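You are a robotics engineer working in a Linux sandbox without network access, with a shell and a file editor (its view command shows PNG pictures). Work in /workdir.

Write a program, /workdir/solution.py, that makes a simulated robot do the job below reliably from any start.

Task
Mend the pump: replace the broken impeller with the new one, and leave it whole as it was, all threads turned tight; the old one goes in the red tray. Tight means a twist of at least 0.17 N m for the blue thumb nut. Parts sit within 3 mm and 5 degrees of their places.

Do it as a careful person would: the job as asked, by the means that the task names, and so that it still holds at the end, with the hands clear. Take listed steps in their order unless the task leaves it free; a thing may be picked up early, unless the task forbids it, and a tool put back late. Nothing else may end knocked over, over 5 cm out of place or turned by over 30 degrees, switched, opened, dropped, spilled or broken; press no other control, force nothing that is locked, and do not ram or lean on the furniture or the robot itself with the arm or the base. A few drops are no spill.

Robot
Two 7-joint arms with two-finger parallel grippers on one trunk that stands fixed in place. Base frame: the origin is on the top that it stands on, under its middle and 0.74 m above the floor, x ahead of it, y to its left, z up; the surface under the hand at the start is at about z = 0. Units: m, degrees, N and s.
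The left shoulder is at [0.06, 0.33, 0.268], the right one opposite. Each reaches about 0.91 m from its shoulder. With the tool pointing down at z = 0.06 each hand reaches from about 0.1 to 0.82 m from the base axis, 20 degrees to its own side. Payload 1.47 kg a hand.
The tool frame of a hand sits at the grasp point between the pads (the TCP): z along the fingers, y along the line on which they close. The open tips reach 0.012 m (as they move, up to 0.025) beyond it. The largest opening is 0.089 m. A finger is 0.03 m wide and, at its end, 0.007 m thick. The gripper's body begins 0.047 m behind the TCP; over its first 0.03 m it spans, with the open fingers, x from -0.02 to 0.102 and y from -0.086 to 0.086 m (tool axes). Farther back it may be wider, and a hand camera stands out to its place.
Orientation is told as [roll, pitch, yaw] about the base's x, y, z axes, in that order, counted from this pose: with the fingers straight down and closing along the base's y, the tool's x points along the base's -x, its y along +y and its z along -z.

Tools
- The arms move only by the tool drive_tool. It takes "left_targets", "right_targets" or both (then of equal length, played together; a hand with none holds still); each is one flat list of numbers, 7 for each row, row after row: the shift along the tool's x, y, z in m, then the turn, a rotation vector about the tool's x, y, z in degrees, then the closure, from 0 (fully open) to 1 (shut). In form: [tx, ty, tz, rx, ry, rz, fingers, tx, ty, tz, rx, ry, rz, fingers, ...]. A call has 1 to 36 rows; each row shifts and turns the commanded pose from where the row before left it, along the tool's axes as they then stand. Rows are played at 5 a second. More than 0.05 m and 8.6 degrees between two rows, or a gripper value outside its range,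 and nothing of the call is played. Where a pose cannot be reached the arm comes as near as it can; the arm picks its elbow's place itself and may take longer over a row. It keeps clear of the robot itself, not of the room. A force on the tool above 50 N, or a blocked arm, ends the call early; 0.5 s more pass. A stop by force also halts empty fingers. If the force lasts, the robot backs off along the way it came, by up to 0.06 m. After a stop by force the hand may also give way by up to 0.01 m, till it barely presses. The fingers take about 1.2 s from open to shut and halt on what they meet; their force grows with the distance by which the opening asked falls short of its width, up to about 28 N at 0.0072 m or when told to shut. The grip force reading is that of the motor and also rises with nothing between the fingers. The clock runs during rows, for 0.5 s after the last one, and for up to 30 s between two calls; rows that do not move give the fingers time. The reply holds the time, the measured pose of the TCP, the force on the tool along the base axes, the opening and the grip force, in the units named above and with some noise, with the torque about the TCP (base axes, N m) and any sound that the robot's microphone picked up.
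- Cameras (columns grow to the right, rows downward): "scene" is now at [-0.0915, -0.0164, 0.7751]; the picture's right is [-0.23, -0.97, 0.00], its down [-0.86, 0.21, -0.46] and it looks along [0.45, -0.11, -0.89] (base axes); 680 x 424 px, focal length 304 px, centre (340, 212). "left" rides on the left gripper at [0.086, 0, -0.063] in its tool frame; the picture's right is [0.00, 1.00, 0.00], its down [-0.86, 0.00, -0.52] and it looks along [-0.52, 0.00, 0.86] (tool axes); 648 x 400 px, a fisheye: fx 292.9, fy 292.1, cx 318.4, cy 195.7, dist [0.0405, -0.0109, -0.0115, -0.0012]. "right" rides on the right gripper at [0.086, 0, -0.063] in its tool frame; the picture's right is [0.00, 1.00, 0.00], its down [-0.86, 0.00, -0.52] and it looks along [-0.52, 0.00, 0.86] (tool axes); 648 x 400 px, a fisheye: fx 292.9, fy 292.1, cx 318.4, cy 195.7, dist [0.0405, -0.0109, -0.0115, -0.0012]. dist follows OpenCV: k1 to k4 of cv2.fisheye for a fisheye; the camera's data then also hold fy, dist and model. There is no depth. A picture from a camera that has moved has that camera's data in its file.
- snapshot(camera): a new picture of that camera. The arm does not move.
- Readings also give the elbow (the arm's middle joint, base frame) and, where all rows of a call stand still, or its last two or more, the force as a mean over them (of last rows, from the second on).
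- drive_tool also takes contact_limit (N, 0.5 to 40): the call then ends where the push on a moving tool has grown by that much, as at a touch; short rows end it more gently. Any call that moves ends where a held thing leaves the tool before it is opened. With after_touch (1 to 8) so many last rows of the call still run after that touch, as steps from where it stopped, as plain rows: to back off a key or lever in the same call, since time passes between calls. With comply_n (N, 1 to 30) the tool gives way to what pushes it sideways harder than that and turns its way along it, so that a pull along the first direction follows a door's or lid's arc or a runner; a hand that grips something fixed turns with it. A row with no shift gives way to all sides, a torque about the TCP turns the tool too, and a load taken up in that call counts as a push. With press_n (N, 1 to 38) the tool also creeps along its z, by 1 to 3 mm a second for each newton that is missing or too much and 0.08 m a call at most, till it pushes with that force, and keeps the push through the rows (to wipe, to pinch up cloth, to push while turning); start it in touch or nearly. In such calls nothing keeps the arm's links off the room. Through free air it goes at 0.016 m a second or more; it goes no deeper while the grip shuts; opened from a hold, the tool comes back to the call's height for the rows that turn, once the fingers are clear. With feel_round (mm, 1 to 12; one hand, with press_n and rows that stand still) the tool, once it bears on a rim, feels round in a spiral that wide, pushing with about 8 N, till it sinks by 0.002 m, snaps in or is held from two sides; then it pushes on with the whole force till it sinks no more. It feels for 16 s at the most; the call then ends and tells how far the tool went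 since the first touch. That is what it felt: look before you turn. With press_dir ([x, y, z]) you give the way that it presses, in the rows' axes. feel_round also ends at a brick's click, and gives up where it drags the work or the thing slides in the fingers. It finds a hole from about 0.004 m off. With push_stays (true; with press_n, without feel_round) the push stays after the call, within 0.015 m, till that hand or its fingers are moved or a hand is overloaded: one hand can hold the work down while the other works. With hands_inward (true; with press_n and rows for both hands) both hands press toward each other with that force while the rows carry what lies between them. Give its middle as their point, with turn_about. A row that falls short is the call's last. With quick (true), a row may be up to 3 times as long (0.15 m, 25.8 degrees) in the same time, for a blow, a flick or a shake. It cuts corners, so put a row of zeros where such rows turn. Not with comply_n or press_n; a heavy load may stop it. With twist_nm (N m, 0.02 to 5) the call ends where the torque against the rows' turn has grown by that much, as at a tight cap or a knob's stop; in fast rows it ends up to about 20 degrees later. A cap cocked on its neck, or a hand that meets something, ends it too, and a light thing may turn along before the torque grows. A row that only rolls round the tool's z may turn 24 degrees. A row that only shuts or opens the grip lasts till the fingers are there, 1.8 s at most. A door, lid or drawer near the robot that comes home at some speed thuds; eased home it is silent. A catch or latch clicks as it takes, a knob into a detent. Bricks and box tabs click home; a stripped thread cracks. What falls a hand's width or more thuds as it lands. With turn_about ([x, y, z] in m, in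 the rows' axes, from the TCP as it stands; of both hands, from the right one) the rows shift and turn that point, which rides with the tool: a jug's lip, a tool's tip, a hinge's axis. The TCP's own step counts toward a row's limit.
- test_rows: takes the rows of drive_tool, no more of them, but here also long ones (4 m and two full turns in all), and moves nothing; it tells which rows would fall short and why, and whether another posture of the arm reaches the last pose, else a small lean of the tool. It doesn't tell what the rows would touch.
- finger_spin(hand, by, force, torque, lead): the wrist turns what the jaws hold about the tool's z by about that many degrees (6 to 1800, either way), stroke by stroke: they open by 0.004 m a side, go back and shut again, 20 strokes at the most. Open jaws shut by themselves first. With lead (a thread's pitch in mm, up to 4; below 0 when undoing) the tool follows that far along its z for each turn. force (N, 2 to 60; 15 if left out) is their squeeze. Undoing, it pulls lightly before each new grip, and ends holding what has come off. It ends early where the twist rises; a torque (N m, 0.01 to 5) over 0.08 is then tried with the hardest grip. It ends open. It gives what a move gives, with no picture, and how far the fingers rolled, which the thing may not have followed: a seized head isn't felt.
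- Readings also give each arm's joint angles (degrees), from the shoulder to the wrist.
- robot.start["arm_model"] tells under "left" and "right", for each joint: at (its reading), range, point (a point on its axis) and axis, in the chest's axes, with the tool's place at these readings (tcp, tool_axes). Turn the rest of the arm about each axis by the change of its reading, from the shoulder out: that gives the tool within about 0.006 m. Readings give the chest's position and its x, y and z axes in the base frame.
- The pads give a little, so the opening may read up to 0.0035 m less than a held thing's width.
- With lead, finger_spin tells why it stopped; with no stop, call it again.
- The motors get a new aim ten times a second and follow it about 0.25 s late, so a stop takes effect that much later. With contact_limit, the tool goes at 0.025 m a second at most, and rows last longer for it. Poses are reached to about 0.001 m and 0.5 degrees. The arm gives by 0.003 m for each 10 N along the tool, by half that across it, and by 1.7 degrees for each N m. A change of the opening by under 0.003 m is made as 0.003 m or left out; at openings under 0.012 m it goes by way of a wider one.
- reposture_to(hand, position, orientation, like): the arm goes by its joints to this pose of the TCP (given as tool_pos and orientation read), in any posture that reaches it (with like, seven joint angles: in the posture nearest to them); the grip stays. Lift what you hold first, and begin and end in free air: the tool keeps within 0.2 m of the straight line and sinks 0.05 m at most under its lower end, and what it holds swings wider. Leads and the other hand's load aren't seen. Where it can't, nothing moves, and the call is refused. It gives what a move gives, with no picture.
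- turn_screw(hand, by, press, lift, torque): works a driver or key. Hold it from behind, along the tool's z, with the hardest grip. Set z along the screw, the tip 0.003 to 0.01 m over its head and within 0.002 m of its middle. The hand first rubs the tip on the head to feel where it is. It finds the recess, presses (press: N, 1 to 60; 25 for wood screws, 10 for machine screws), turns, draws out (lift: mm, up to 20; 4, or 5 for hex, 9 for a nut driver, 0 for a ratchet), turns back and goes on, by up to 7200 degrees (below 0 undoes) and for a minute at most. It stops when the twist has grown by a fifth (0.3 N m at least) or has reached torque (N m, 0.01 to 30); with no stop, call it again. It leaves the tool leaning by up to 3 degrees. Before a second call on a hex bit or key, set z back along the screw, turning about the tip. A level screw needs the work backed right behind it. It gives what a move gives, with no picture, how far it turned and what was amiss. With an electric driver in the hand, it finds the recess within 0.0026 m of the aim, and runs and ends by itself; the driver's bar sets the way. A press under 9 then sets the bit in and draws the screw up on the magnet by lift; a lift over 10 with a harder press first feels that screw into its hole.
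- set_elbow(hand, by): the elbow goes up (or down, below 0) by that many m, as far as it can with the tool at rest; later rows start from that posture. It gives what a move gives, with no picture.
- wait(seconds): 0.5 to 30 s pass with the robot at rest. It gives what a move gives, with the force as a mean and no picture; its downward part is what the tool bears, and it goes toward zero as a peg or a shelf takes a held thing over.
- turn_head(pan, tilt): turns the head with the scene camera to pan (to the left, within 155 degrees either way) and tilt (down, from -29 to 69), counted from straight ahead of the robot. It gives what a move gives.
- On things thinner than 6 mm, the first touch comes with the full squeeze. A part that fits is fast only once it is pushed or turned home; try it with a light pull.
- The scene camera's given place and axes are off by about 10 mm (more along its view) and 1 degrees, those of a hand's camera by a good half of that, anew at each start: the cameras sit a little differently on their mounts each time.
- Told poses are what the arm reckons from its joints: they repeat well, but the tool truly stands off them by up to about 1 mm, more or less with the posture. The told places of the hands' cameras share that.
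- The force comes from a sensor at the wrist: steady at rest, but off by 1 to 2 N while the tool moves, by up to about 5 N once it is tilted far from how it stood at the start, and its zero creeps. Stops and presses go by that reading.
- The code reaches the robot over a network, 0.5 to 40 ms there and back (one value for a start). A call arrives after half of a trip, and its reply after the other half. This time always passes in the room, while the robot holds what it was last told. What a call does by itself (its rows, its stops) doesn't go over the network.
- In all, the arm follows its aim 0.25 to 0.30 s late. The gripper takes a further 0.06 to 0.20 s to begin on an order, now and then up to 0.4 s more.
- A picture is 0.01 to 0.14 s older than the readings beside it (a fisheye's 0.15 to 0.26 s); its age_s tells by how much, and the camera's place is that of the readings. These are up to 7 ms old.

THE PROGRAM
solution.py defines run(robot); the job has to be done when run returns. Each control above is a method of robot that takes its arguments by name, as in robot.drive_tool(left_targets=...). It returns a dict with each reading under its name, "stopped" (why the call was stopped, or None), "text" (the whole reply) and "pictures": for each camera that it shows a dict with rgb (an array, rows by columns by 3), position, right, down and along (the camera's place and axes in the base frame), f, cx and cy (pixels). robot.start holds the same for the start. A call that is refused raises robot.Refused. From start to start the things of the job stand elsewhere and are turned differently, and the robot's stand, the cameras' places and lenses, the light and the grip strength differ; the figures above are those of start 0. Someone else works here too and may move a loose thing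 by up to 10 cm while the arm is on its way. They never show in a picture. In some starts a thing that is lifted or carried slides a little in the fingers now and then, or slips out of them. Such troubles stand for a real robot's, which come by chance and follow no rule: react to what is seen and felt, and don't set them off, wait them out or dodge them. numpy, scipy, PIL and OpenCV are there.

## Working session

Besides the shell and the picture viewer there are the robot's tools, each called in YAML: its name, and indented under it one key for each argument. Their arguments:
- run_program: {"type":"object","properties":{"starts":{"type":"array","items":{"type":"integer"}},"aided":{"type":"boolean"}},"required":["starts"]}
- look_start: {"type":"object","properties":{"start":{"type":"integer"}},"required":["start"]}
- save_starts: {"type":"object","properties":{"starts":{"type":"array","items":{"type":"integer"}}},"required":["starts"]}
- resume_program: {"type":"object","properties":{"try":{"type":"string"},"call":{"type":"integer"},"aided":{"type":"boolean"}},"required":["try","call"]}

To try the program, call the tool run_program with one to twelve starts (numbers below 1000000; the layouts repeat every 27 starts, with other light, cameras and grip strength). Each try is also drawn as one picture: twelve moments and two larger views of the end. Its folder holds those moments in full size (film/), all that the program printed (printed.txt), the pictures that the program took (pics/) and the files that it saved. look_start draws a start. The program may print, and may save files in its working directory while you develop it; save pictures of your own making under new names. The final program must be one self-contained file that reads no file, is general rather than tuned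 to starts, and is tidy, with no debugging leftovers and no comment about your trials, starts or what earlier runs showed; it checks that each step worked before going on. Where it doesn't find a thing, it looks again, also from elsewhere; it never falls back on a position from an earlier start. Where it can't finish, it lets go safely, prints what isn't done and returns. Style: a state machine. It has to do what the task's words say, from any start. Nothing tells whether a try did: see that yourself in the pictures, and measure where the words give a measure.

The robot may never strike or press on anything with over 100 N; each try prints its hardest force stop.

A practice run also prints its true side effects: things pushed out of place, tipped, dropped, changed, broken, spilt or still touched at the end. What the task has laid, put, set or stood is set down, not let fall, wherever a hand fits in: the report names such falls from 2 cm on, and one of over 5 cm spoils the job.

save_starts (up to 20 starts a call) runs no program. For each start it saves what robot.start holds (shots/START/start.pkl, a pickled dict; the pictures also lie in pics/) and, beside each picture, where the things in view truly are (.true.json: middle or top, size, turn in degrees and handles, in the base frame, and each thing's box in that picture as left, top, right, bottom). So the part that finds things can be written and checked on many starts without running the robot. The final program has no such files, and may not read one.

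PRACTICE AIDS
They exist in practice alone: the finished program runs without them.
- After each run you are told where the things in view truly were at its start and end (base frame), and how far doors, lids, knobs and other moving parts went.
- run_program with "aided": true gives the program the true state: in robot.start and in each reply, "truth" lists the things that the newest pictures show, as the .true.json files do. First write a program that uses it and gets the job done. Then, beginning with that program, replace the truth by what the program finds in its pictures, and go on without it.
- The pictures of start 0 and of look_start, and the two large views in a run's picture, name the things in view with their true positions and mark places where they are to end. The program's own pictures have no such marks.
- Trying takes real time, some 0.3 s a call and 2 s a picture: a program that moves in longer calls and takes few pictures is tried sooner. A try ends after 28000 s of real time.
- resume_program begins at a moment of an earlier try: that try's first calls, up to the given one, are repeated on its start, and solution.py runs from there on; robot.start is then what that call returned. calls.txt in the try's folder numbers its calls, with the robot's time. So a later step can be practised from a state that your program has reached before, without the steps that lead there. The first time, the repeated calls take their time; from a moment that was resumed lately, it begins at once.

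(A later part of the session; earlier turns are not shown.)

```bash
cd /workdir; cat src/40_hand.py src/55_threads.py src/60_job.py
```

```text
# ---------------------------------------------------------------- the arm

SHOULDER_JOINT = SHOULDER + 0.268 * UP
WIDEST = 0.089
SQUEEZE = 0.008  # by how much the opening asked falls short of a part's width, for the full grip


class Trouble(Exception):
    """A step has not worked out."""


def outward(point):
    return bearing(point - SHOULDER)


def wrist_angle(tool):
    """The last joint's angle: zero where the camera points away from the shoulder."""
    return wrap(outward(tool[:3, 3]) - heading_of(tool))


def arm_line(tool):
    """From the shoulder joint to the wrist joint."""
    axis, forearm = tool[:3, 2], unit(outward(tool[:3, 3])) - UP
    ahead = forearm - (forearm @ axis) * axis
    return tool[:3, 3] - 0.247 * axis - 0.076 * ahead / (np.linalg.norm(ahead) + 1e-9) - SHOULDER_JOINT


def arm_points(tool, opening):
    """Points on the hand, and on the forearm as it stands with the elbow up."""
    line, upper, lower = arm_line(tool), 0.298, 0.351
    span = np.linalg.norm(line)
    slope = math.acos(min((span ** 2 + lower ** 2 - upper ** 2) / (2 * span * lower), 1)) - math.asin(line[2] / span)
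    forearm = frame(SHOULDER_JOINT + line) @ spin(bearing(-line)) @ frame(axes=rotation([0, -math.degrees(slope), 0]))
    return np.vstack([put(tool, hand_points(opening)), put(forearm, FOREARM)])


def upright_tool(point, wrist):
    return tool_pose(point, outward(point) - wrist)


def leg(start, end, step=0.045, turn=8.0, roll=None):
    """Poses along a straight line, rolling the way that keeps the wrist within its range."""
    if roll is None:
        roll = wrap(outward(end[:3, 3]) - outward(start[:3, 3])) + wrist_angle(start) - wrist_angle(end)
    shift, lean = end[:3, 3] - start[:3, 3], lean_of(end) - lean_of(start)
    count = math.ceil(max(np.linalg.norm(shift) / step, (abs(roll) + np.linalg.norm(lean)) / turn, 1) - 1e-6)
    return [tool_pose(start[:3, 3] + share * shift, heading_of(start) + share * roll, lean_of(start) + share * lean)
            for share in np.arange(1, count + 1) / count]


def course(start, end):
    """Like a leg, but bent round the arms' bases and the mast."""
    poses = leg(start, end, step=0.03)
    for post in map(frame, POSTS):
        berth = min(0.19, apart(start, post), apart(end, post))
        for pose in poses:
            pose[:2, 3] = post[:2, 3] + (pose - post)[:2, 3] * max(1, berth / apart(pose, post))
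    return [start, *poses]


def difference(start, end):
    """The step from one pose to another, in millimetres and degrees."""
    step = inverse(start) @ end
    return np.array([*step[:3, 3] * 1000, *rotation_vector(step)])


def on_line(poses, pose):
    """The pose that lies nearest to the given one on a path of like steps."""
    near = min(poses, key=lambda other: np.linalg.norm(difference(other, pose)))
    step = difference(poses[-2], poses[-1])
    rest = step * (difference(near, pose) @ step) / (step @ step + 1e-9)
    return near @ frame(rest[:3] / 1000, rotation(rest[3:]))


class Hand:
    """One arm, with the pose and the opening that it was last told."""

    def __init__(self, robot, side):
        self.robot, self.side, self.reply = robot, side, robot.start
        self.aim, self.opening = self.pose, WIDEST
        self.adrift = False  # whether feeling round has shifted the commanded pose, which shows at the next move

    def read(self, name):
        return self.reply[f"{self.side}_{name}"]

    @property
    def pose(self):
        axes = Rotation.from_euler("xyz", self.read("orientation"), degrees=True).as_matrix()
        return tool_pose(self.read("tool_pos"), 180, rotation_vector(axes))

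    @property
    def gap(self):
        return self.read("finger_gap")

    @property
    def wrung(self):
        """How far the upper arm or the forearm is turned about itself, which creeps up as the arm moves about."""
        joints = np.abs(self.read("joint angles"))
        return max(joints[2], joints[4] - 60)

    def rows(self, poses):
        """The rows for the poses, and where they end. They count in tenths of a millimetre; the rest is carried on."""
        numbers, aim = [], self.aim
        for pose in poses:
            step = inverse(aim) @ pose
            row = np.round([*step[:3, 3], *rotation_vector(step), np.clip(1 - self.opening / WIDEST, 0, 1)], 4)
            numbers, aim = numbers + row.tolist(), aim @ twist(row[:6])
        return {f"{self.side}_targets": numbers}, aim

    def play(self, poses, opening=None, **limit):
        """Drives through the poses; tells whether the force or twist given as a limit ended that early."""
        self.opening = self.opening if opening is None else opening
        for first in range(0, len(poses), 36):
            batch, start = poses[first:first + 36], self.aim
            rows, end = self.rows(batch)
            self.reply = self.robot.drive_tool(**rows, **limit)
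            self.aim, stopped = end, self.reply["stopped"]
            if stopped and "as far along as the tool got" in stopped:
                self.aim = on_line([start, *batch], self.pose)
            elif stopped or (self.adrift and np.linalg.norm(difference(start, end)) > 1):
                self.aim, self.adrift = self.pose, False
            elif np.linalg.norm(difference(end, self.pose)) > 8:
                self.back_out([start, *batch])
                stopped = "the arm falls short of its aim"
            if stopped and limit and "asked" in stopped:
                return True
            if stopped:
                raise Trouble(stopped)
        return False

    def back_out(self, poses):
        """Goes back a little along the way that it came, from where the arm could go no farther."""
        self.aim = self.pose
        reached = np.argmin([np.linalg.norm(difference(pose, self.aim)) for pose in poses])
        rows, _ = self.rows(self.path([poses[max(reached - 2, 0)]]))
        self.reply = self.robot.drive_tool(**rows)
        self.aim = self.pose

    def path(self, goals, **pace):
        poses = [self.aim]
        for goal in goals:
            poses += leg(poses[-1], goal, **pace)
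        return poses[1:]

    def move(self, *goals):
        self.play(self.path(goals))

    def touch(self, goal, force=5.0, step=0.002):
        """Moves slowly toward the goal; tells whether something was met on the way."""
        return self.play(self.path([goal], step=step), contact_limit=force)

    def set_fingers(self, opening):
        self.play([self.aim], opening)

    def rest(self):
        """Lets the arm come to rest. Rows only add up steps, so the readings have to tell where they have led."""
        self.reply = self.robot.wait(seconds=0.5)
        self.aim = self.aim @ twist(0.5 * difference(self.aim, self.pose) * (0.001, 0.001, 0.001, 1, 1, 1))

    def feel_round(self):
        """Presses down and feels round for the hole."""
        rows, _ = self.rows([self.aim] * 3)
        self.reply = self.robot.drive_tool(**rows, press_n=10, feel_round=4, press_dir=(-self.aim[2, :3]).tolist())
        self.aim, self.adrift = self.pose, not self.reply["stopped"]
        if "left the tool" in (self.reply["stopped"] or ""):
            raise Trouble(self.reply["stopped"])

    def reaches(self, *goals):
        rows, _ = self.rows(self.path(goals, step=0.15, turn=45))
        return "every row is in reach" in self.robot.test_rows(**rows)["text"]

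    def raise_elbow(self):
        if self.wrung > 40:
            self.reply = self.robot.set_elbow(hand=self.side, by=0.3)

    def reposture(self, goal, like):
        angles = Rotation.from_matrix(goal[:3, :3] @ tool_pose((0, 0, 0), 180)[:3, :3].T).as_euler("xyz", degrees=True)
        self.reply = self.robot.reposture_to(hand=self.side, position=goal[:3, 3].tolist(),
                                             orientation=angles.tolist(), like=like)
        self.aim = self.pose


# ---------------------------------------------------------------- the threads

SWEEPS = [(-144, 144), (-144, 96), (-96, 144), (-96, 96), (-144, 48), (-48, 144), (-48, 48)]  # of the wrist angle
NUT_OPENING = 0.034
SNUG, TIGHT, FIRM = 0.1, 0.17, 0.3  # N m: where a nut bears, what the task asks, and what is aimed at


class Spanner:
    """Turns one thumb nut on its stud, stroke by stroke. A growing wrist angle tightens it."""

    def __init__(self, mechanic, nut):
        self.mechanic, self.hand, self.nut = mechanic, mechanic.hand, nut
        self.low, self.high = next((sweep for sweep in SWEEPS if self.has_room(*sweep)), (0, 0))
        if self.low == self.high:
            raise Trouble("there is no room to turn the nut")
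        self.strokes = range(math.ceil(2 * 360 * THREAD / PITCH / (self.high - self.low)))
        self.idle_force, self.idle_torque = 0.0, 0.0  # what the wrist reads with open fingers

    @property
    def height(self):
        return self.nut.pose[2, 3] - self.nut.seat[2, 3]

    def tool(self, wrist, height):
        """The grip on the nut at some height above its seat, with the finger tips well clear of the housing."""
        tips = max(height + KNURL.centre[2] - DEPTH, 0.0035)
        return upright_tool(put(self.nut.seat, (tips + finger_reach(KNURL.width)) * UP), wrist)

    def has_room(self, low, high):
        tools, relief = [self.tool(wrist, 0) for wrist in range(low, high + 1, 24)], self.mechanic.bench.relief()
        return (all(relief.rise_needed(put(tool, surface(WRIST, 0.02)), 0.01) < 0 for tool in tools)
                and self.hand.reaches(raised(tools[0], 0.05), *tools[::2], tools[-1]))

    def take_hold(self, wrist):
        """Opens the fingers, rolls to the wrist angle and grips the nut."""
        start, end = self.tool(wrist_angle(self.hand.aim), self.height), self.tool(wrist, self.height)
        if apart(self.hand.aim, start) > 0.003 or self.hand.aim[2, 3] > start[2, 3] + 0.012:
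            self.hand.set_fingers(NUT_OPENING + 0.006)
            self.mechanic.travel(raised(end, 0.03))
            if not self.mechanic.descend(end):
                raise Trouble("something is in the way of the nut")
        else:
            self.hand.play([self.hand.aim] + leg(self.hand.aim, start) + leg(start, end, turn=24), NUT_OPENING)
        self.idle_force, self.idle_torque = self.hand.read("force")[2], self.hand.read("ft_torque")[2]
        self.mechanic.grasp(self.nut, KNURL)

    def turn(self, wrist, **limit):
        """Rolls to the wrist angle, following the thread; tells whether the twist rose to the limit."""
        start, before = self.hand.aim, wrist_angle(self.hand.aim)
        end = raised(start @ spin(wrist - before), PITCH * (before - wrist) / 360)
        stopped = self.hand.play(leg(start, end, turn=24), **limit)
        sunk = PITCH * (wrist_angle(self.hand.aim) - before) / 360
        self.nut.pose = raised(self.nut.seat, np.clip(self.height - sunk, 0, THREAD))
        return stopped

    def unscrew(self):
        """Ends holding the nut, once a light pull shows that it has left the thread."""
        for _ in self.strokes:
            self.take_hold(self.high)
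            self.turn(self.low)
            if self.height > THREAD - PITCH / 2 and self.comes_away():
                self.mechanic.take(self.nut, KNURL)
                return self.mechanic.lift()
        raise Trouble("the nut does not come off its thread")

    def comes_away(self):
        hold = inverse(self.hand.pose) @ self.nut.pose
        self.hand.play([raised(self.hand.aim, 0.003)] * 3)
        free = self.hand.read("force")[2] - self.idle_force > -2.5
        if free:
            self.nut.pose = self.hand.pose @ hold
        return free

    def run_down(self):
        """Turns the nut until it bears on the housing; tells whether it has got there."""
        snags = 0
        for _ in self.strokes:
            self.take_hold(self.low)
            snags = snags + 1 if self.turn(self.high, twist_nm=SNUG) else 0
            if snags and self.height < 0.0015:
                return True
            if snags > 1:  # a new grip has not helped
                break
        return False

    def tighten(self):
        """Turns on by small steps and gives the greatest twist that the nut has withstood."""
        self.take_hold(self.low)
        greatest = 0.0
        for wrist in range(self.low + 5, self.high, 5):
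            self.turn(wrist)
            greatest = max(greatest, self.hand.read("ft_torque")[2] - self.idle_torque)
            if greatest >= FIRM:
                break
        return greatest

    def let_go(self):
        self.hand.set_fingers(NUT_OPENING + 0.006)
        self.hand.move(raised(self.hand.aim, 0.035))


# ---------------------------------------------------------------- the job

PATIENCE, SETBACKS = 12, 6  # how often a state may be entered, and how often the same thing may go wrong
WRUNG = 65  # degrees from which the arm is unwound
# A tool pose and joint angles for each arm: the left out of the way, the right ready for work.
LEFT_REST = tool_pose((0.26, 0.30, 0.52), 205), [55, -42, -18, 98, -14, 122, -120]
RIGHT_REST = tool_pose((0.39, 0, 0.38), 45), [45, 0, 0, 88, 0, 88, 0]  # with the upper arm upright


class State(enum.Enum):
    READY_ARMS = "getting the arms ready"
    UNWIND = "unwinding the arm"
    SURVEY = "finding the pump"
    SEARCH = "looking for a part"
    DRAW_OUT = "getting a part out of a tight spot"
    SET_RIGHT = "standing a fallen part up"
    REMOVE_NUT = "taking a nut off"
    REMOVE_HOUSING = "taking the housing off"
    SCRAP_OLD = "putting the old impeller in the tray"
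    FIT_NEW = "fitting the new impeller"
    FIT_HOUSING = "putting the housing back"
    PLACE_NUT = "putting a nut on its stud"
    RUN_DOWN = "screwing a nut down"
    TIGHTEN = "tightening a nut"
    INSPECT = "looking the work over"
    RECOVER = "recovering"
    FINISH = "finishing"


class Job:
    """The state machine. Each state does one piece of work and checks it; what is left to do decides the next."""

    def __init__(self, robot):
        self.robot, self.bench = robot, Bench()
        self.mechanic = Mechanic(robot, self.bench)
        self.hand = self.mechanic.hand
        self.tight, self.inspected = set(), False

    def run(self, state=State.READY_ARMS):
        visits, troubles = collections.Counter(), collections.Counter()
        while state is not State.FINISH and visits[state] < PATIENCE and max(troubles.values(), default=0) < SETBACKS:
            visits[state] += state is not State.UNWIND
            try:
                getattr(self, state.name.lower())()
                state = self.next_state(state)
            except (Trouble, self.robot.Refused) as trouble:
                print(f"While {state.value}: {trouble}")
                troubles[str(trouble)] += 1
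                state = State.RECOVER
        self.finish()

    def next_state(self, last):
        bench = self.bench
        opening = bench.new.place != SEAT
        due = {State.UNWIND: self.hand.wrung > WRUNG and last is not State.UNWIND,
               State.SURVEY: bench.pump is None,
               State.SEARCH: bench.lying(ASTRAY),
               State.DRAW_OUT: bench.lying(CORNERED),
               State.SET_RIGHT: bench.fallen(),
               State.REMOVE_NUT: (opening or bench.housing.place != SEAT) and self.nuts(SEAT),
               State.REMOVE_HOUSING: opening and bench.housing.place == SEAT,
               State.SCRAP_OLD: bench.old.place != SCRAPPED,
               State.FIT_NEW: opening,
               State.FIT_HOUSING: bench.housing.place != SEAT,
               State.RUN_DOWN: self.raised_nuts(),
               State.PLACE_NUT: self.nuts(LOOSE),
               State.TIGHTEN: len(self.tight) < len(bench.nuts),
               State.INSPECT: not self.inspected}
        return next((state for state in due if due[state]), State.FINISH)

    def nuts(self, place):
        return [nut for nut in self.bench.nuts if nut.place == place]

    def raised_nuts(self):
        return [nut for nut in self.nuts(SEAT) if nut.pose[2, 3] > nut.seat[2, 3] + 0.003]

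    # -------- the states

    def ready_arms(self):
        left, right = Hand(self.robot, "left"), self.hand
        left.play(leg(left.aim, at_height(left.aim, 0.45), roll=0), opening=0.02)
        left.reposture(*LEFT_REST)
        right.play(leg(right.aim, at_height(right.aim, 0.4), roll=0))
        right.reposture(*RIGHT_REST)

    def unwind(self):
        with contextlib.suppress(Trouble):  # wrung, the arm may not get all the way
            self.mechanic.travel(RIGHT_REST[0])
        for _ in range(3):
            if self.hand.wrung > 30 and self.hand.pose[2, 3] > 0.25:
                with contextlib.suppress(self.robot.Refused):
                    self.hand.reposture(*RIGHT_REST)

    def survey(self):
        mechanic, bench = self.mechanic, self.bench
        views = mechanic.look_round()
        mechanic.camera.learn_table(views)
        guess = find_pump(views)
        if guess is None:
            raise Trouble("the pump is not to be found")
        pose, views = mechanic.measure_pump(guess, views)
        bench.place_pump(pose)
        bench.clutter = carve(bench.clutter, views)
        bench.account_for(bench.solids())
        for part in bench.lying(ASTRAY):
            mechanic.spot(part, views)
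            bench.account_for(part.solids)

    def search(self):
        part = self.bench.lying(ASTRAY)[0]
        self.mechanic.search(part)
        self.bench.account_for(part.solids)

    def draw_out(self):
        part = self.bench.lying(CORNERED)[0]
        self.mechanic.search(part)
        self.mechanic.draw_out(part)
        self.mechanic.park()

    def set_right(self):
        self.mechanic.pick_up(self.bench.fallen()[0])
        self.mechanic.park()

    def remove_nut(self):
        Spanner(self.mechanic, self.nuts(SEAT)[0]).unscrew()
        self.mechanic.park()

    def remove_housing(self):
        self.mechanic.pick_up(self.bench.housing)
        self.mechanic.park()

    def scrap_old(self):
        self.mechanic.pick_up(self.bench.old)
        self.mechanic.lay_in_tray()

    def fit_new(self):
        self.mechanic.pick_up(self.bench.new)
        if self.mechanic.grip is HUB:  # too short a hold to go far with: it is only to get it out of a tight spot
            self.mechanic.park()
        else:
            self.mechanic.fit_on_pins(SHAFT_TOP)

    def fit_housing(self):
        self.mechanic.pick_up(self.bench.housing)
        self.mechanic.fit_on_pins(STUD_TOP)

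    def place_nut(self):
        self.mechanic.pick_up(self.nuts(LOOSE)[0])
        self.mechanic.fit_on_pins(STUD_TOP - BOSS_TOP, rest=THREAD)

    def run_down(self):
        nut = self.raised_nuts()[0]
        spanner = Spanner(self.mechanic, nut)
        if not spanner.run_down():
            spanner.unscrew()
            raise Trouble("the nut does not run down its thread")
        nut.pose = nut.seat
        spanner.let_go()

    def tighten(self):
        nut = next(nut for nut in self.bench.nuts if nut not in self.tight)
        spanner = Spanner(self.mechanic, nut)
        twist_held = spanner.tighten()
        spanner.let_go()
        if twist_held < 1.2 * TIGHT:
            raise Trouble("the nut is not tight yet")
        self.tight.add(nut)

    def inspect(self):
        mechanic, bench = self.mechanic, self.bench
        views = mechanic.look_at(bench.tray.pose[:3, 3], (0.15, 0.22, 0.3), part=bench.tray) or mechanic.look_round()
        if not any(bench.shows_in_tray(bench.old, view) for view in views):
            bench.old.place = bench.tray.place = ASTRAY
            raise Trouble("the old impeller is not to be seen in the tray")
        views = mechanic.look_at(bench.pump[:3, 3], (0.12, 0.2))
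        views += mechanic.look_at(bench.pump[:3, 3], (0.12, 0.2), unlike=heading_of(self.hand.aim))
        for part in (bench.housing, *bench.nuts):
            if not (views and mechanic.recognise(part, views) and part.sits_at(part.seat)):
                raise Trouble(f"the {part.name} does not sit in its place")
            part.pose = part.seat
        self.inspected = True

    def recover(self):
        self.mechanic.come_free()
        if self.hand.wrung > WRUNG:
            self.unwind()
        if self.mechanic.load:
            self.mechanic.park()
        self.mechanic.take_stock()

    def finish(self):
        """Empties the hand, takes it out of the way, and tells what is not done."""
        mechanic, bench, hand = self.mechanic, self.bench, self.hand
        mishaps = contextlib.suppress(Trouble, self.robot.Refused)
        with mishaps:
            mechanic.come_free()
            if mechanic.load:
                mechanic.park()
        if mechanic.load:
            with mishaps:
                hand.touch(at_height(hand.aim, 0.0), force=3.5, step=0.005)
            with mishaps:
                mechanic.release(LOOSE)
        with mishaps:
            mechanic.travel(LOOKOUTS[1])
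        wanted = {part: SCRAPPED if part is bench.old else SEAT for part in bench.parts if part is not bench.tray}
        undone = [f"{part.name} {part.place}, not {place}" for part, place in wanted.items() if part.place != place]
        undone += ["nut not tightened" for nut in bench.nuts if nut not in self.tight]
        print("Not done: " + "; ".join(undone) + "." if undone else "The pump is mended.")


def run(robot):
    Job(robot).run()
```

```bash
cd /workdir; cat src/50_mechanic.py
```

```text
# ---------------------------------------------------------------- looking, fetching and setting down

CLEARANCE = 0.015
HOVER = 0.05
LOOKOUTS = [tool_pose((0.36, -0.38, 0.36), 0), tool_pose((0.36, -0.14, 0.36), 0), tool_pose((0.30, 0.06, 0.36), 40)]
CALIBRATION = [(-120, 0.04, 0.2), (-60, -0.05, 0.17), (0, 0.05, 0.2), (0, -0.05, 0.17),
               (60, 0.05, 0.17), (120, -0.04, 0.2), (120, 0.04, 0.17)]  # wrist angle, sideways, height
IN_HAND = (0.0004, 0.0006, 0.004, 0.3, 3, 4)


def strain(tool):
    """How awkward a pose is for the arm."""
    wrist, span, lean = abs(wrist_angle(tool)), np.linalg.norm(arm_line(tool)), np.linalg.norm(lean_of(tool))
    flips = lean > 36 and not 75 < wrist < 110  # leant far, the tool has to stay square to the forearm
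    if wrist > 152 or span > 0.645 or flips:
        return math.inf
    return (wrist / 120) ** 4 + lean / 4 + 120 * max(0.15 - span, span - 0.61, 0)


def least_tilt(hold, pitches):
    """How nearly upright a part that is held so can be turned."""
    return min(tilt(pitched_tool((0, 0, 0), 0, pitch) @ hold) for pitch in pitches)


class Mechanic:
    """What the right hand can do with the things on the bench."""

    def __init__(self, robot, bench):
        self.robot, self.bench, self.hand = robot, bench, Hand(robot, "right")
        self.camera = Camera(robot.start["pictures"]["right"], self.hand.pose)
        self.load, self.grip = None, None  # the part in the fingers, and how they have taken it
        self.hold = None  # its pose in the tool's frame
        self.rounds = itertools.cycle([((0, 0, 0), 0), ((-0.07, 0, 0), -45), ((-0.03, -0.05, 0), 45)])

    # -------- moving

    def route(self, goal, relief):
        """Straight up, across at no more height than is needed, and straight down."""
        def height(tool):
            load = [put(tool @ self.hold, self.load.points)] if self.load else []
            points = np.vstack([arm_points(tool, self.hand.opening), *load])
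            return tool[2, 3] + max(relief.rise_needed(points, 0.02) + CLEARANCE, 0)

        poses = course(self.hand.aim, goal)
        needed = ndimage.maximum_filter([height(pose) for pose in poses], 3)
        heights = np.minimum(np.maximum.accumulate(needed), np.maximum.accumulate(needed[::-1])[::-1])
        return [at_height(pose, z) for pose, z in zip(poses, heights)]

    def travel(self, goal):
        """Goes to the goal; down into a narrow place it feels its way."""
        relief = self.bench.relief()
        narrow = relief.room(arm_points(goal, self.hand.opening)) < 0.01
        self.hand.move(*self.route(goal, relief), *([] if narrow else [goal]))
        if narrow and not self.descend(goal):
            raise Trouble("something is in the way of the hand")
        self.hand.raise_elbow()

    def choose(self, options, opening, extra_cost=lambda tool: 0, relief=None):
        """The best of some tool poses: with room round it, easy on the wrist, and in reach."""
        relief, ranked = relief or self.bench.relief(), []
        for tool in (tool for tool in options if strain(tool) < math.inf):
            room = relief.room(arm_points(tool, opening))
            roll = abs(wrist_angle(tool) - wrist_angle(self.hand.aim))
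            cost = strain(tool) + extra_cost(tool) + roll / 180 + 0.02 / (room + 0.005) if room >= 0 else math.inf
            if cost < math.inf:
                ranked.append((cost, tool))
        for _, tool in sorted(ranked, key=lambda option: option[0])[:30]:
            across = self.route(tool, relief)
            if self.hand.reaches(*across[:-1:3], across[-1], tool):
                return tool
        return None

    def descend(self, tool):
        """Lowers the open fingers with care; tells whether they have got there."""
        return not self.hand.touch(tool, step=0.005) or self.hand.aim[2, 3] < tool[2, 3] + 0.002

    # -------- looking

    def look(self):
        self.hand.rest()
        picture = self.robot.snapshot(camera="right")["pictures"]["right"]
        view = View(self.camera, picture, self.hand.pose, self.hand.gap)
        if self.bench.pump is not None:
            self.bench.clutter = carve(self.bench.clutter, [view])
        return view

    def blindness(self, tool, points, part):
        """The share of the points that other things than the part would hide from the camera."""
        eye = (tool @ self.camera.mount)[:3, 3]
        return np.mean(nearest(self.bench.screens(part), eye, points - eye) < 1)

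    def look_at(self, point, heights, unlike=None, part=None):
        """A picture from above the point, if there is a way to take one; `unlike` is a heading to keep away from."""
        points = put(part.pose, part.marks) if part else point + [0.02 * unit(angle) for angle in range(0, 360, 45)]

        def drawback(tool):
            return 20 * apart(tool, frame(point)) + 6 * self.blindness(tool, points, part)

        headings, relief = range(0, 360, 15), self.bench.relief(overhang=2 * OVERHANG)
        if unlike is not None:
            headings = [heading for heading in headings if 55 < abs(wrap(heading - unlike)) < 125]
        for height in heights:
            tools = [tool_pose(point + height * UP + ahead * unit(heading), heading)
                     for heading in headings for ahead in (0, 0.04)]
            tool = self.choose(tools, self.hand.opening, drawback, relief)
            if tool is not None:
                self.travel(tool)
                return [self.look()]
        return []

    def look_round(self):
        """Pictures of the whole table, from other places than the last time."""
        views, (shift, roll) = [], next(self.rounds)
        for lookout in LOOKOUTS:
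            self.travel(frame(shift) @ lookout @ spin(roll))
            views.append(self.look())
        return views

    def measure_pump(self, guess, views):
        """Pictures from all round the pump give its pose and the camera's true mounting together."""
        centre, away = at_height(guess, 0)[:3, 3], outward(guess[:3, 3])
        self.travel(tool_pose(centre + 0.34 * UP, away))
        views = [*views, self.look()]
        for wrist, sideways, height in CALIBRATION:
            tool = tool_pose(centre + sideways * unit(away - wrist + 90) + height * UP, away - wrist)
            if self.hand.reaches(tool):
                self.hand.move(tool)
                views.append(self.look())
        knobs = [solid for stud in STUDS for solid in placed(KNOB, raised(stud, BOSS_TOP))]
        leeway, mount = (0.02, 0.02, 0, 0, 0, 8), (0.006, 0.006, 0.006, 0.8, 0.8, 0.8)
        pose, _ = fit(knobs[::2], guess, views, leeway, spans=(45, 30, 15, 8), mount_leeway=mount,
                      match=View.match_knobs)
        pose, support = fit(PLATE + HOUSING + knobs, pose, views, leeway, mount_leeway=mount)
        if support < SURE:
            raise Trouble("the pump does not look as it should")
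        return pose, views

    def recognise(self, part, views):
        """Whether the part is where it is thought to be; if so, its pose is made exact."""
        leeway = STANDING if tilt(part.pose) < 1 else LYING
        pose, score = part.refine(part.pose, views, leeway, self.bench.screens(part))
        if score > SURE:
            part.pose = pose
        return score > SURE

    def spot(self, part, views):
        """Whether the pictures show the part anywhere; if so, that is its pose."""
        pose, score = self.bench.locate(part, views)
        if score > SURE:
            part.seen_at(pose)
        return score > SURE

    def follow_up(self, part, views):
        """The same, but a doubtful find is first looked at from close by, which adds to the pictures."""
        pose, score = self.bench.locate(part, views)
        if score > PLAIN:
            part.seen_at(pose)
        elif score > 0.45:
            point, heights = put(pose, part.middle), (0.09, 0.15, 0.22)
            views += self.look_at(point, heights)
            views += self.look_at(point, heights, heading_of(self.hand.aim))
            self.spot(part, views)
        return part.place != ASTRAY

    def search(self, part):
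        """Looks for a part where it was last seen, then round that place, and then all over the table."""
        part.place, views = ASTRAY, []
        centre = at_height(self.bench.pump if part.pose is None else part.pose, 0)[:3, 3]
        for point in [centre, centre] + [centre + 0.12 * unit(angle) for angle in range(0, 360, 90)]:
            views += self.look_at(point, (0.22, 0.3), heading_of(views[-1].tool) if len(views) == 1 else None)
            if len(views) > 1 and self.follow_up(part, views):
                return
        if not self.follow_up(part, views + self.look_round()):
            raise Trouble(f"the {part.name} is not to be found")

    def measure_hold(self, view):
        """Finds how the load now sits in the fingers; tells whether the picture shows it there."""
        pose = view.tool @ self.hold
        about = tool_pose(put(pose, self.grip.centre), heading_of(view.tool))
        pose, score = self.load.refine(pose, [view], IN_HAND, self.bench.screens(), about)
        if score > 0.5:
            self.hold = inverse(view.tool) @ pose
        return score > 0.5

    # -------- fetching

    def grasp(self, part, grip):
        self.hand.set_fingers(grip.width - SQUEEZE)
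        if not -0.004 < self.hand.gap - grip.width < 0.003:
            raise Trouble(f"the fingers have not closed on the {part.name}")

    def take(self, part, grip):
        """Counts a grasped part as the load; the jaws have drawn it to their middle."""
        self.load, self.grip, self.hold, part.place = part, grip, inverse(self.hand.pose) @ part.pose, HAND
        self.hold[1, 3] -= put(self.hold, grip.centre)[1]

    def plan_grip(self, part):
        """Opens the fingers for the best grip that has room; gives it, and the tool's pose in the part's frame."""
        def drawback(tool):
            hold = inverse(tool) @ part.pose
            if part.tumbled:
                later = least_tilt(hold, [*STEEP, *PITCHES])
            else:
                later = (180 - tilt(hold)) / 2 + (strain(part.seat @ inverse(hold)) if part.period == 360 else 0)
            return later + 6 * self.blindness(tool, put(part.pose, part.marks), part)

        for overhang, grip, slack in itertools.product((OVERHANG, 0), part.grips, (0.016, 0.008)):
            relief = self.bench.relief(part, overhang)
            tool = self.choose(part.grip_poses(grip), grip.width + slack, drawback, relief)
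            if tool is not None:
                self.hand.set_fingers(grip.width + slack)
                return grip, inverse(part.pose) @ tool
        part.place = CORNERED
        raise Trouble(f"there is no room to take hold of the {part.name}")

    def approach(self, part, relative, way_out=HOVER * UP):
        """Brings the open fingers round a loose part, looking on the way; tells whether it is still there."""
        tool = part.pose @ relative
        views = self.look_at(at_height(part.pose, tool[2, 3])[:3, 3], (HOVER, 0.1, 0.16), heading_of(tool), part)
        views = [view for view in views if part.shows_in(view, part.pose, self.bench.screens(part))]
        if views and not self.recognise(part, views):
            return False
        self.travel(frame(way_out) @ part.pose @ relative)
        if not self.recognise(part, views + [self.look()]):
            return False
        measured = part.pose
        self.hand.move(frame(way_out) @ measured @ relative)
        if not self.descend(measured @ relative):
            return False
        view = self.look()
        hidden = not part.shows_in(view, measured, self.bench.screens(part))
        there = hidden or (self.recognise(part, [view]) and apart(part.pose, measured) < 0.0025)
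        part.pose = measured
        return there

    def pick_up(self, part):
        grip, relative = self.plan_grip(part)
        if part.place == SEAT:
            self.travel(raised(part.pose @ relative, 0.03))
            if not self.descend(part.pose @ relative):
                raise Trouble(f"something is in the way of the {part.name}")
        elif not self.approach(part, relative):
            part.place = ASTRAY
            raise Trouble(f"the {part.name} is not where it was seen")
        self.grasp(part, grip)
        self.take(part, grip)
        self.lift()

    def plan_pinch(self, part, grip):
        """A tool pose that holds a cornered part, if only by the pads' edge, and the way out along the fingers."""
        opening, solids, back = grip.width + 0.008, self.bench.solids(part), frame((0, 0, -0.06))
        hand = [hand_points(opening) - by * UP for by in (0, 0.005, 0.025, 0.045)]

        def drawback(outside):
            tool = outside @ inverse(back)
            hold = inverse(tool) @ part.pose
            aside, _, deep = put(hold, grip.centre)
            swept = np.vstack([*hand, *(put(hold, part.points) - by * UP for by in (0.02, 0.035, 0.05, 0.065))])
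            gap = self.bench.gap(put(tool, swept), solids) if deep < finger_reach(grip.width) else 0
            return 0.02 / gap + 300 * abs(aside) + 600 * deep if gap > 0.002 else math.inf

        tools = [tool @ back for tool in part.grip_poses(grip, range(-32, 33, 8), (-0.011, -0.006, 0, 0.006, 0.011))]
        for overhang in (OVERHANG, 0):
            outside = self.choose(tools, opening, drawback, self.bench.relief(part, overhang))
            if outside is not None:
                self.hand.set_fingers(opening)
                return outside @ inverse(back), outside[:3, :3] @ back[:3, 3]
        raise Trouble(f"there is no way to get at the {part.name}")

    def draw_out(self, part):
        grip = part.grips[0]
        tool, way_out = self.plan_pinch(part, grip)
        if not self.approach(part, inverse(part.pose) @ tool, way_out):
            part.place = ASTRAY
            raise Trouble(f"the {part.name} is not where it was seen")
        self.grasp(part, grip)
        self.take(part, grip)
        self.hand.touch(frame(way_out) @ self.hand.aim, force=12, step=0.004)
        self.lift()

    def lift(self):
        """Draws the load straight up, till it is clear of any pins."""
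        part, start = self.load, self.hand.aim
        rise = max(self.bench.relief().rise_needed(put(start @ self.hold, part.points), 0) + 0.002, 0.008)
        if self.hand.touch(raised(start, rise), force=12, step=0.004):
            self.hand.move(start)
            self.release(ASTRAY)
            raise Trouble(f"the {part.name} does not come off")

    # -------- setting down

    def release(self, place):
        part = self.load
        part.pose, part.place, self.load = self.hand.pose @ self.hold, place, None
        self.hand.set_fingers(self.grip.width + 0.012)
        self.hand.move(raised(self.hand.aim, 0.035))

    def confirm(self, part):
        """Sees how a part that was let go has come to rest."""
        if part.tumbled or not self.recognise(part, [self.look()]):
            self.search(part)

    def landed(self, tool, level):
        """The tool at the height where the load, or else a finger, meets the level."""
        tips = put(tool, surface(fingers(self.grip.width + 0.012)) + 0.001 * UP)
        return raised(tool, level - min(self.load.bottom(tool @ self.hold), tips[:, 2].min()))

    def landings(self, spots, level, pitches=PITCHES):
        """Tool poses that set the load down over one of the spots."""
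        for pitch in pitches:
            tool = pitched_tool((0, 0, 0), 0, pitch)
            tool = self.landed(frame(-put(tool @ self.hold, self.load.middle)) @ tool, level)
            for spot, heading in itertools.product(spots, range(0, 360, 15)):
                yield frame((*spot[:2], 0)) @ spin(heading) @ tool

    def set_down(self, level):
        """Lowers the load and lets go, if it comes to bear on the level; tells whether it has."""
        part, landing = self.load, self.landed(self.hand.aim, level)
        met = self.hand.touch(raised(landing, -0.008), force=3.5, step=0.003)
        if not met or self.hand.aim[2, 3] > landing[2, 3] + 0.007:
            return False
        pose = self.hand.pose @ self.hold
        self.release(LOOSE)
        if not part.tumbled:
            part.pose = part.resting(put(pose, part.middle), level, bearing(pose[:, 0]))
        return True

    def berths(self):
        """Tool poses that set the load down on a bare spot, as nearly upright as the arm can turn it."""
        part, spots = self.load, list(self.bench.parking(self.load, self.hand.aim[:3, 3]))
        choices = [self.landings([spot], 0) for spot in spots]
        if least_tilt(self.hold, STEEP) < least_tilt(self.hold, PITCHES):
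            choices.insert(0, self.landings(spots, 0, STEEP))
        for tools in choices:
            tool = self.choose(tools, self.grip.width + 0.012,
                               lambda tool: tilt(tool @ self.hold) + 500 * part.bottom(tool @ self.hold))
            if tool is not None:
                yield tool

    def park(self):
        part = self.load
        for tool in self.berths():
            spot = put(tool @ self.hold, part.middle) * (1, 1, 0)
            self.travel(raised(tool, 0.02))
            view = self.look()
            if view.is_bare(spot, part.radius + 0.01, placed(part.shape + part.trim, view.tool @ self.hold)):
                self.measure_hold(view)
                if self.set_down(0):
                    return self.confirm(part)
                self.bench.distrust(spot, part.radius)
                raise Trouble(f"the {part.name} finds no footing")
        raise Trouble(f"there is no room to set the {part.name} down")

    def lay_in_tray(self):
        part, tray = self.load, self.bench.tray
        spots = put(tray.pose, [(along, 0, 0) for along in (0, 0.025, -0.025)])
        tool = self.choose(self.landings(spots, TRAY_FLOOR), self.grip.width + 0.012,
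                           lambda tool: 20 * apart(tool @ self.hold, tray.pose) + tilt(tool @ self.hold) / 10)
        if tool is None:
            raise Trouble("the tray is out of reach")
        self.travel(raised(tool, 0.04))
        if tray.likeness(tray.pose, [self.look()], self.bench.screens(tray)) < 0.7:
            tray.place = ASTRAY
            raise Trouble("the tray is not where it was seen")
        if not self.set_down(TRAY_FLOOR):
            raise Trouble(f"the {part.name} finds no footing in the tray")
        if not self.bench.shows_in_tray(part, self.look()):
            self.search(part)
        if not self.bench.is_in_tray(put(part.pose, part.middle)):
            raise Trouble(f"the {part.name} has not stayed in the tray")
        part.place = SCRAPPED

    def insert(self, seat, entry):
        """Lowers the load over the pins, which it meets `entry` above the seat; gives the pose that it has come to."""
        part, hand = self.load, self.hand
        tool = self.choose([seat @ spin(yaw) @ inverse(self.hold) for yaw in range(0, 360, part.period or 15)],
                           self.grip.width + 0.012)
        if tool is None:
            raise Trouble(f"the {part.name} cannot be brought to its seat")
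        seat = tool @ self.hold
        self.travel(raised(tool, entry + CLEARANCE))
        for _ in range(3):
            if not self.measure_hold(self.look()):
                raise Trouble(f"the {part.name} does not sit well in the fingers")
            tool = seat @ inverse(self.hold)
            home = tool[2, 3]
            hand.move(raised(tool, entry + 0.008))
            hand.touch(raised(tool, -0.002), force=4)
            if hand.pose[2, 3] > home + entry - 0.003:
                hand.feel_round()
            if home + 0.0015 < hand.pose[2, 3] < home + entry - 0.002:
                hand.touch(at_height(hand.pose, home - 0.002), force=12)
            if hand.pose[2, 3] < home + 0.002:
                return seat
            self.lift()
            hand.move(at_height(hand.aim, home + entry + CLEARANCE))
        raise Trouble(f"the {part.name} does not go onto its seat")

    def fit_on_pins(self, pin_top, rest=0.0):
        """Puts the load on its pins, where it comes to rest that far above its seat, and sees that it has."""
        part = self.load
        seat = self.insert(raised(part.seat, rest), pin_top - rest)
        self.release(LOOSE)
        part.pose = seat
        self.confirm(part)
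        if not part.sits_at(seat):
            raise Trouble(f"the {part.name} does not sit in its place")
        part.pose, part.place = seat, SEAT

    # -------- after trouble

    def come_free(self):
        """Lifts the load clear, if the fingers still have it; opens them otherwise."""
        self.hand.rest()
        if self.load and self.hand.gap < self.grip.width - 0.004:
            self.load.pose, self.load.place, self.load = self.hand.pose @ self.hold, ASTRAY, None
        if self.load:
            self.lift()
        elif self.hand.opening < self.hand.gap - 0.002:
            self.hand.set_fingers(min(self.hand.gap + 0.012, WIDEST))

    def take_stock(self):
        """Looks over the table; what is not seen where it was is astray."""
        views = self.look_round()
        for part in self.bench.parts:
            if part.place == LOOSE and not self.recognise(part, views):
                part.place = ASTRAY
```

```bash
cd /workdir; ls runs | tail -20; cat tmp/cls.py; cat tmp/lg.sh; cat src/90_debug.py; cat tmp/hl.py
```

```text
042_start188
042_start189
042_start190
042_start191
042_start192
042_start193
042_start194
042_start195
043_start167
043_start170
043_start171
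043_start172
043_start173
043_start175
044_start176
044_start178
044_start179
044_start180
044_start182
044_start196
import sys,re,time; sys.path.insert(0,'tmp')
from t7 import *
import pickle
cases=[]
for run in sys.argv[1:]:
    last=None; L=open(f'runs/{run}/log.txt').read().split('\n')
    for l in L:
        m=re.match(r'\s*([\d.]+) look (\d+) ',l)
        if m: last=int(m[2])
        m=re.match(r'\s*([\d.]+) locate (nut|new impeller) n(\d+) ([\d.]+) (.*)',l)
        if m and int(m[3])==2 and (m[2]!="nut" or "NUT" in __import__("os").environ) and re.search(r'tt(\d+)',l) and int(re.search(r'tt(\d+)',l)[1])>0:
            cases.append((run,last,m[2],float(m[4]),l))
for run,k,name,sc,l in cases:
    b,V,log=W(run,k); p=b.nuts[0] if name=='nut' else b.new
    p.place=ASTRAY; t=time.time()
    r=b.locate(p,[V[k-1],V[k]])
    key={'nut':'blue thumb nut'}.get(name,name)
    c=[o for e in (log[k],log[k-1]) for o in things(e) if o['name']==key and 'centre' in o]
    mid=put(r[0],(0,0,p.height/2)) if r[0] is not None else np.zeros(3)
    o=min(c,key=lambda o:np.linalg.norm(mid-o['centre']))
    print(run[-3:],k,name[:3],'was %.2f %5s'%(sc,re.search(r'tilt([\d.]+)',l)[1]),'| now %.2f tilt %.0f true %d'%(r[1],tilt(r[0]) if r[0] is not None else -1,o['tilt']),'err %.1f'%(1000*np.linalg.norm(mid-o['centre'])),'%.1fs'%(time.time()-t),flush=True)
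#!/bin/sh
# lg.sh run t0 t1 [grep pattern]
grep -v "TEXT right joints\|^  *File\|~~~\|\^^^" /workdir/runs/$1/log.txt | awk -v a=$2 -v b=$3 '$1+0>=a && $1+0<=b' | grep -E "${4:-.}" | sed -E "s/stopped in row ([0-9]*) \(right hand\): the (force on the tool changed by as much|twist|torque)?(.{0,30}).*/STOP\1 \3/; s/\{'contact_limit': /{c/; s/'twist_nm': /t/; s/ drive / d/; s/, /,/g; s/ +/ /g" | cut -c1-170


# ================= DEV ONLY
import pickle, re, time, traceback, os
np.set_printoptions(precision=2, suppress=True, linewidth=250)
_log = open('log.txt', 'w'); _pics = []; _S = dict(t=0, truth={}, n=0, n0=0)
def L(*a):
    print(f"{_S['t']:6.1f}", *a, file=_log, flush=True)
def _mm(p): return np.round(np.asarray(p)[:3, 3] * 1000, 1).tolist() if np.ndim(p) == 2 else np.round(np.asarray(p) * 1000, 1).tolist()
def _P(p): return 'none' if p is None else f"{_mm(p)} yaw{bearing(p[:, 0]):.1f} tilt{tilt(p):.1f}"
def _T(p): return f"{_mm(p)} w{wrist_angle(p):.0f} lean{np.round(lean_of(p)[:2], 1).tolist()}"
class Spy:
    def __init__(s, r): s.r = r; s.start = r.start; s.Refused = r.Refused; s.n = _S['n0']
    def __getattr__(s, name):
        def call(**k):
            s.n += 1
            rep = getattr(s.r, name)(**k)
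            _S['t'] = rep.get('time', _S['t']) or _S['t']; _S['n'] = s.n
            if name == 'snapshot':
                _S['pic'] = rep['pictures'].get('right'); _S['truth'] = rep.get('truth')
            elif name == 'test_rows':
                if 'every row is in reach' not in rep['text']: L('   test_rows', rep['text'][:110].replace('\n', ' '))
            elif name != 'wait':
                o = {a: b for a, b in k.items() if 'targets' not in a and a not in ('position', 'orientation', 'like')}
                L(f"   #{s.n} {name[:5]}", len(k.get('right_targets', [])) // 7, o or '', _mm(rep['right_tool_pos']), rep['right_orientation'], 'F', rep['right_force'], 'Tz', rep['right_ft_torque'][2], 'gap', rep['right_finger_gap'], 'J', [round(rep['right_joint angles'][i]) for i in (2, 4, 6)], (rep['stopped'] or '')[:150], [l for l in rep['text'].split('\n') if 'sound' in l.lower()] or '')
                extra = [l for l in rep['text'].split('\n') if l.strip() and not re.match(r'(time|left_|right_|chest |head pan|truth|right joints|left joints|stops so far)', l)]
                if extra and not rep['stopped'] and name != 'set_elbow': L('      TEXT', ' | '.join(extra)[:400])
            return rep
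        return call
def _wrap(cls, name, show):
    f = getattr(cls, name)
    def g(self, *a, **k):
        try: r = f(self, *a, **k)
        except Trouble as e:
            if cls is Job: L(f'!! {name}:', str(e)[:110])
            raise
        t = show(self, a, r)
        if t is not None: L(name, t)
        return r
    setattr(cls, name, g)
def _truth(part, pose):
    t = _S['truth']
    if not t or pose is None: return ''
    t = t['things'] if isinstance(t, dict) else t
    key = {'nut': 'blue thumb nut', 'housing': 'pump housing', 'old impeller': 'broken impeller', 'new impeller': 'new impeller', 'tray': 'red tray'}[part.name]
    c = [o for o in t if o['name'] == key and 'centre' in o]
    if not c: return 'truth none'
    mid = put(pose, (-0.003 if key == 'pump housing' else 0, 0, part.height / 2))
    o = min(c, key=lambda o: np.linalg.norm(mid - o['centre']))
    return f"err{_mm(mid - o['centre'])} tt{o['tilt']} ty{o['yaw']:.0f}"
def _look(s, a, v):
    _pics.append(dict(pic=_S['pic'], tool=v.tool, gap=s.hand.gap, truth=_S['truth'], t=_S['t'], n=_S['n'], mount=s.camera.mount.copy(), table=s.camera.table, hold=s.hold if s.load else None, load=s.load and s.load.name,
                      pump=s.bench.pump, parts=[(p.pose, p.place) for p in s.bench.parts], clutter=s.bench.clutter.astype(np.float16)))
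    return f'{len(_pics) - 1} {_T(v.tool)}'
_refine = Part.refine
def _ref(s, *a, **k):
    r = _S['fit'] = _refine(s, *a, **k); return r
Part.refine = _ref
_wrap(Mechanic, 'look', _look)
_wrap(Mechanic, 'choose', lambda s, a, r: 'none' if r is None else _T(r))
_wrap(Mechanic, 'measure_pump', lambda s, a, r: _P(r[0]))
_wrap(Mechanic, 'measure_hold', lambda s, a, r: f"{s.load.name} {_S['fit'][1]:.2f} {_mm(s.hold)} tilt{tilt(s.hand.pose @ s.hold):.1f} yaw{bearing(s.hold[:, 0]):.1f} {_truth(s.load, s.hand.pose @ s.hold)}")
_wrap(Mechanic, 'recognise', lambda s, a, r: f"{a[0].name} n{len(a[1])} {_S['fit'][1]:.2f} {_P(_S['fit'][0])} {_truth(a[0], _S['fit'][0])}")
_wrap(Bench, 'locate', lambda s, a, r: f"{a[0].name} n{len(a[1])} {r[1]:.2f} {_P(r[0])} {_truth(a[0], r[0])}")
_wrap(View, 'is_bare', lambda s, a, r: None if r else 'NO')
_wrap(Mechanic, 'take', lambda s, a, r: f"{a[0].name} {_mm(s.hold)}")
_wrap(Mechanic, 'release', lambda s, a, r: a[0])
_wrap(Mechanic, 'insert', lambda s, a, r: 'ok')
_wrap(Spanner, 'tighten', lambda s, a, r: f'twist {r:.2f}')
_wrap(Spanner, 'run_down', lambda s, a, r: f'{r} height {s.height * 1000:.1f} sweep {s.low} {s.high}')
_states = []
def _plain(o): return {k: v for k, v in vars(o).items() if isinstance(v, (np.ndarray, float, int, str, bool, type(None)))}
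def _trans(s, a, r):
    m = s.mechanic
    _states.append(pickle.dumps(dict(t=_S['t'], state=r.name, cam=_plain(m.camera), bench=_plain(s.bench), parts=[_plain(p) for p in s.bench.parts], hand=_plain(s.hand), n=_S['n'], tight=[s.bench.nuts.index(n) for n in s.tight])))
    return f"-> {r.name} call {_S['n']}"
_wrap(Job, 'next_state', _trans)
for _st in State: _wrap(Job, _st.name.lower(), lambda s, a, r: None)
def _restore(robot):
    best = None
    for f in open('/workdir/resume.txt').read().split():
        for b in pickle.load(open(f'/workdir/runs/{f}/states.pkl', 'rb')):
            d = pickle.loads(b); miss = abs(d['t'] - robot.start['time']) + 100 * np.linalg.norm(d['hand']['aim'][:3, 3] - robot.start['right_tool_pos'])
            if best is None or miss < best[0]: best = (miss, d)
    d = best[1]; print('resumed', d['state'], round(best[0], 2)); _S['n0'] = d['n'] + 1
    robot.start['pictures'] = robot.snapshot(camera='right')['pictures']
    job = Job(Spy(robot)); m = job.mechanic
    for o, v in [(m.camera, d['cam']), (job.bench, d['bench']), (job.hand, d['hand'])]: vars(o).update(v)
    for p, v in zip(job.bench.parts, d['parts']): vars(p).update({k: v[k] for k in ('pose', 'place', 'seat')})
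    job.tight = {job.bench.nuts[i] for i in d['tight']}
    return job, State[d['state']]
def run(robot):
    try:
        job, state = _restore(robot) if robot.start['time'] > 1 else (Job(Spy(robot)), State.READY_ARMS)
        globals().get('_experiment', lambda job, state: job.run(state))(job, state)
    except Exception:
        L(traceback.format_exc()); print('EXC at', _S['t'], traceback.format_exc()[-110:])
    print('end', _S['t'])
    pickle.dump(_pics, open('log.pkl', 'wb')); pickle.dump(_states, open('states.pkl', 'wb'))
import pickle,sys,time
sys.path.insert(0,'/workdir/tmp'); sys.path.insert(0,'/workdir')
from dev import sheet
from solution import *
def load(name,ks,idx=3):
    log=pickle.load(open(f'/workdir/runs/{name}/log.pkl','rb')); d=log[ks[-1]]
    cam=Camera(d['pic'],d['tool']); cam.mount=d['mount']; cam.table=d['table']
    views=[View(cam,log[k]['pic'],log[k]['tool'],log[k]['gap']) for k in ks]
    b=Bench(); b.place_pump(d['pump']); b.clutter=d['clutter'].astype(float)
    for p,(pose,place) in zip(b.parts,d['parts']): p.pose,p.place=pose,place
    part=b.parts[idx]; part.place=ASTRAY
    t=d['truth']; t=t['things'] if isinstance(t,dict) else t
    key={'nut':'blue thumb nut','housing':'pump housing','old impeller':'broken impeller'}.get(part.name,part.name)
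    c=[o for o in t if o['name']==key]
    return b,part,views,(c[0] if c else None)
if __name__=='__main__':
    ims=[]
    for name,ks in (('042_start194',(20,21,23)),('042_start186',(39,40,41))):
        b,part,views,c=load(name,ks); print({k:c[k] for k in c if k not in('box',)})
        for v in views:
            u,w=v.project(np.array(c['centre'])).astype(int); u=np.clip(u,105,540); w=np.clip(w,105,295)
            im=v.rgb[...,::-1].copy(); im[v.mask('pale')]*=(1.6,0.9,0.6); im[v.mask('bright')]=im[v.mask('bright')]*(0.3,1,2.2)
            ims.append(cv2.resize(np.clip(im[w-105:w+105,u-105:u+105],0,255).astype(np.uint8),None,fx=1.6,fy=1.6))
    sheet(ims,3,'/workdir/tmp/o.png')
```

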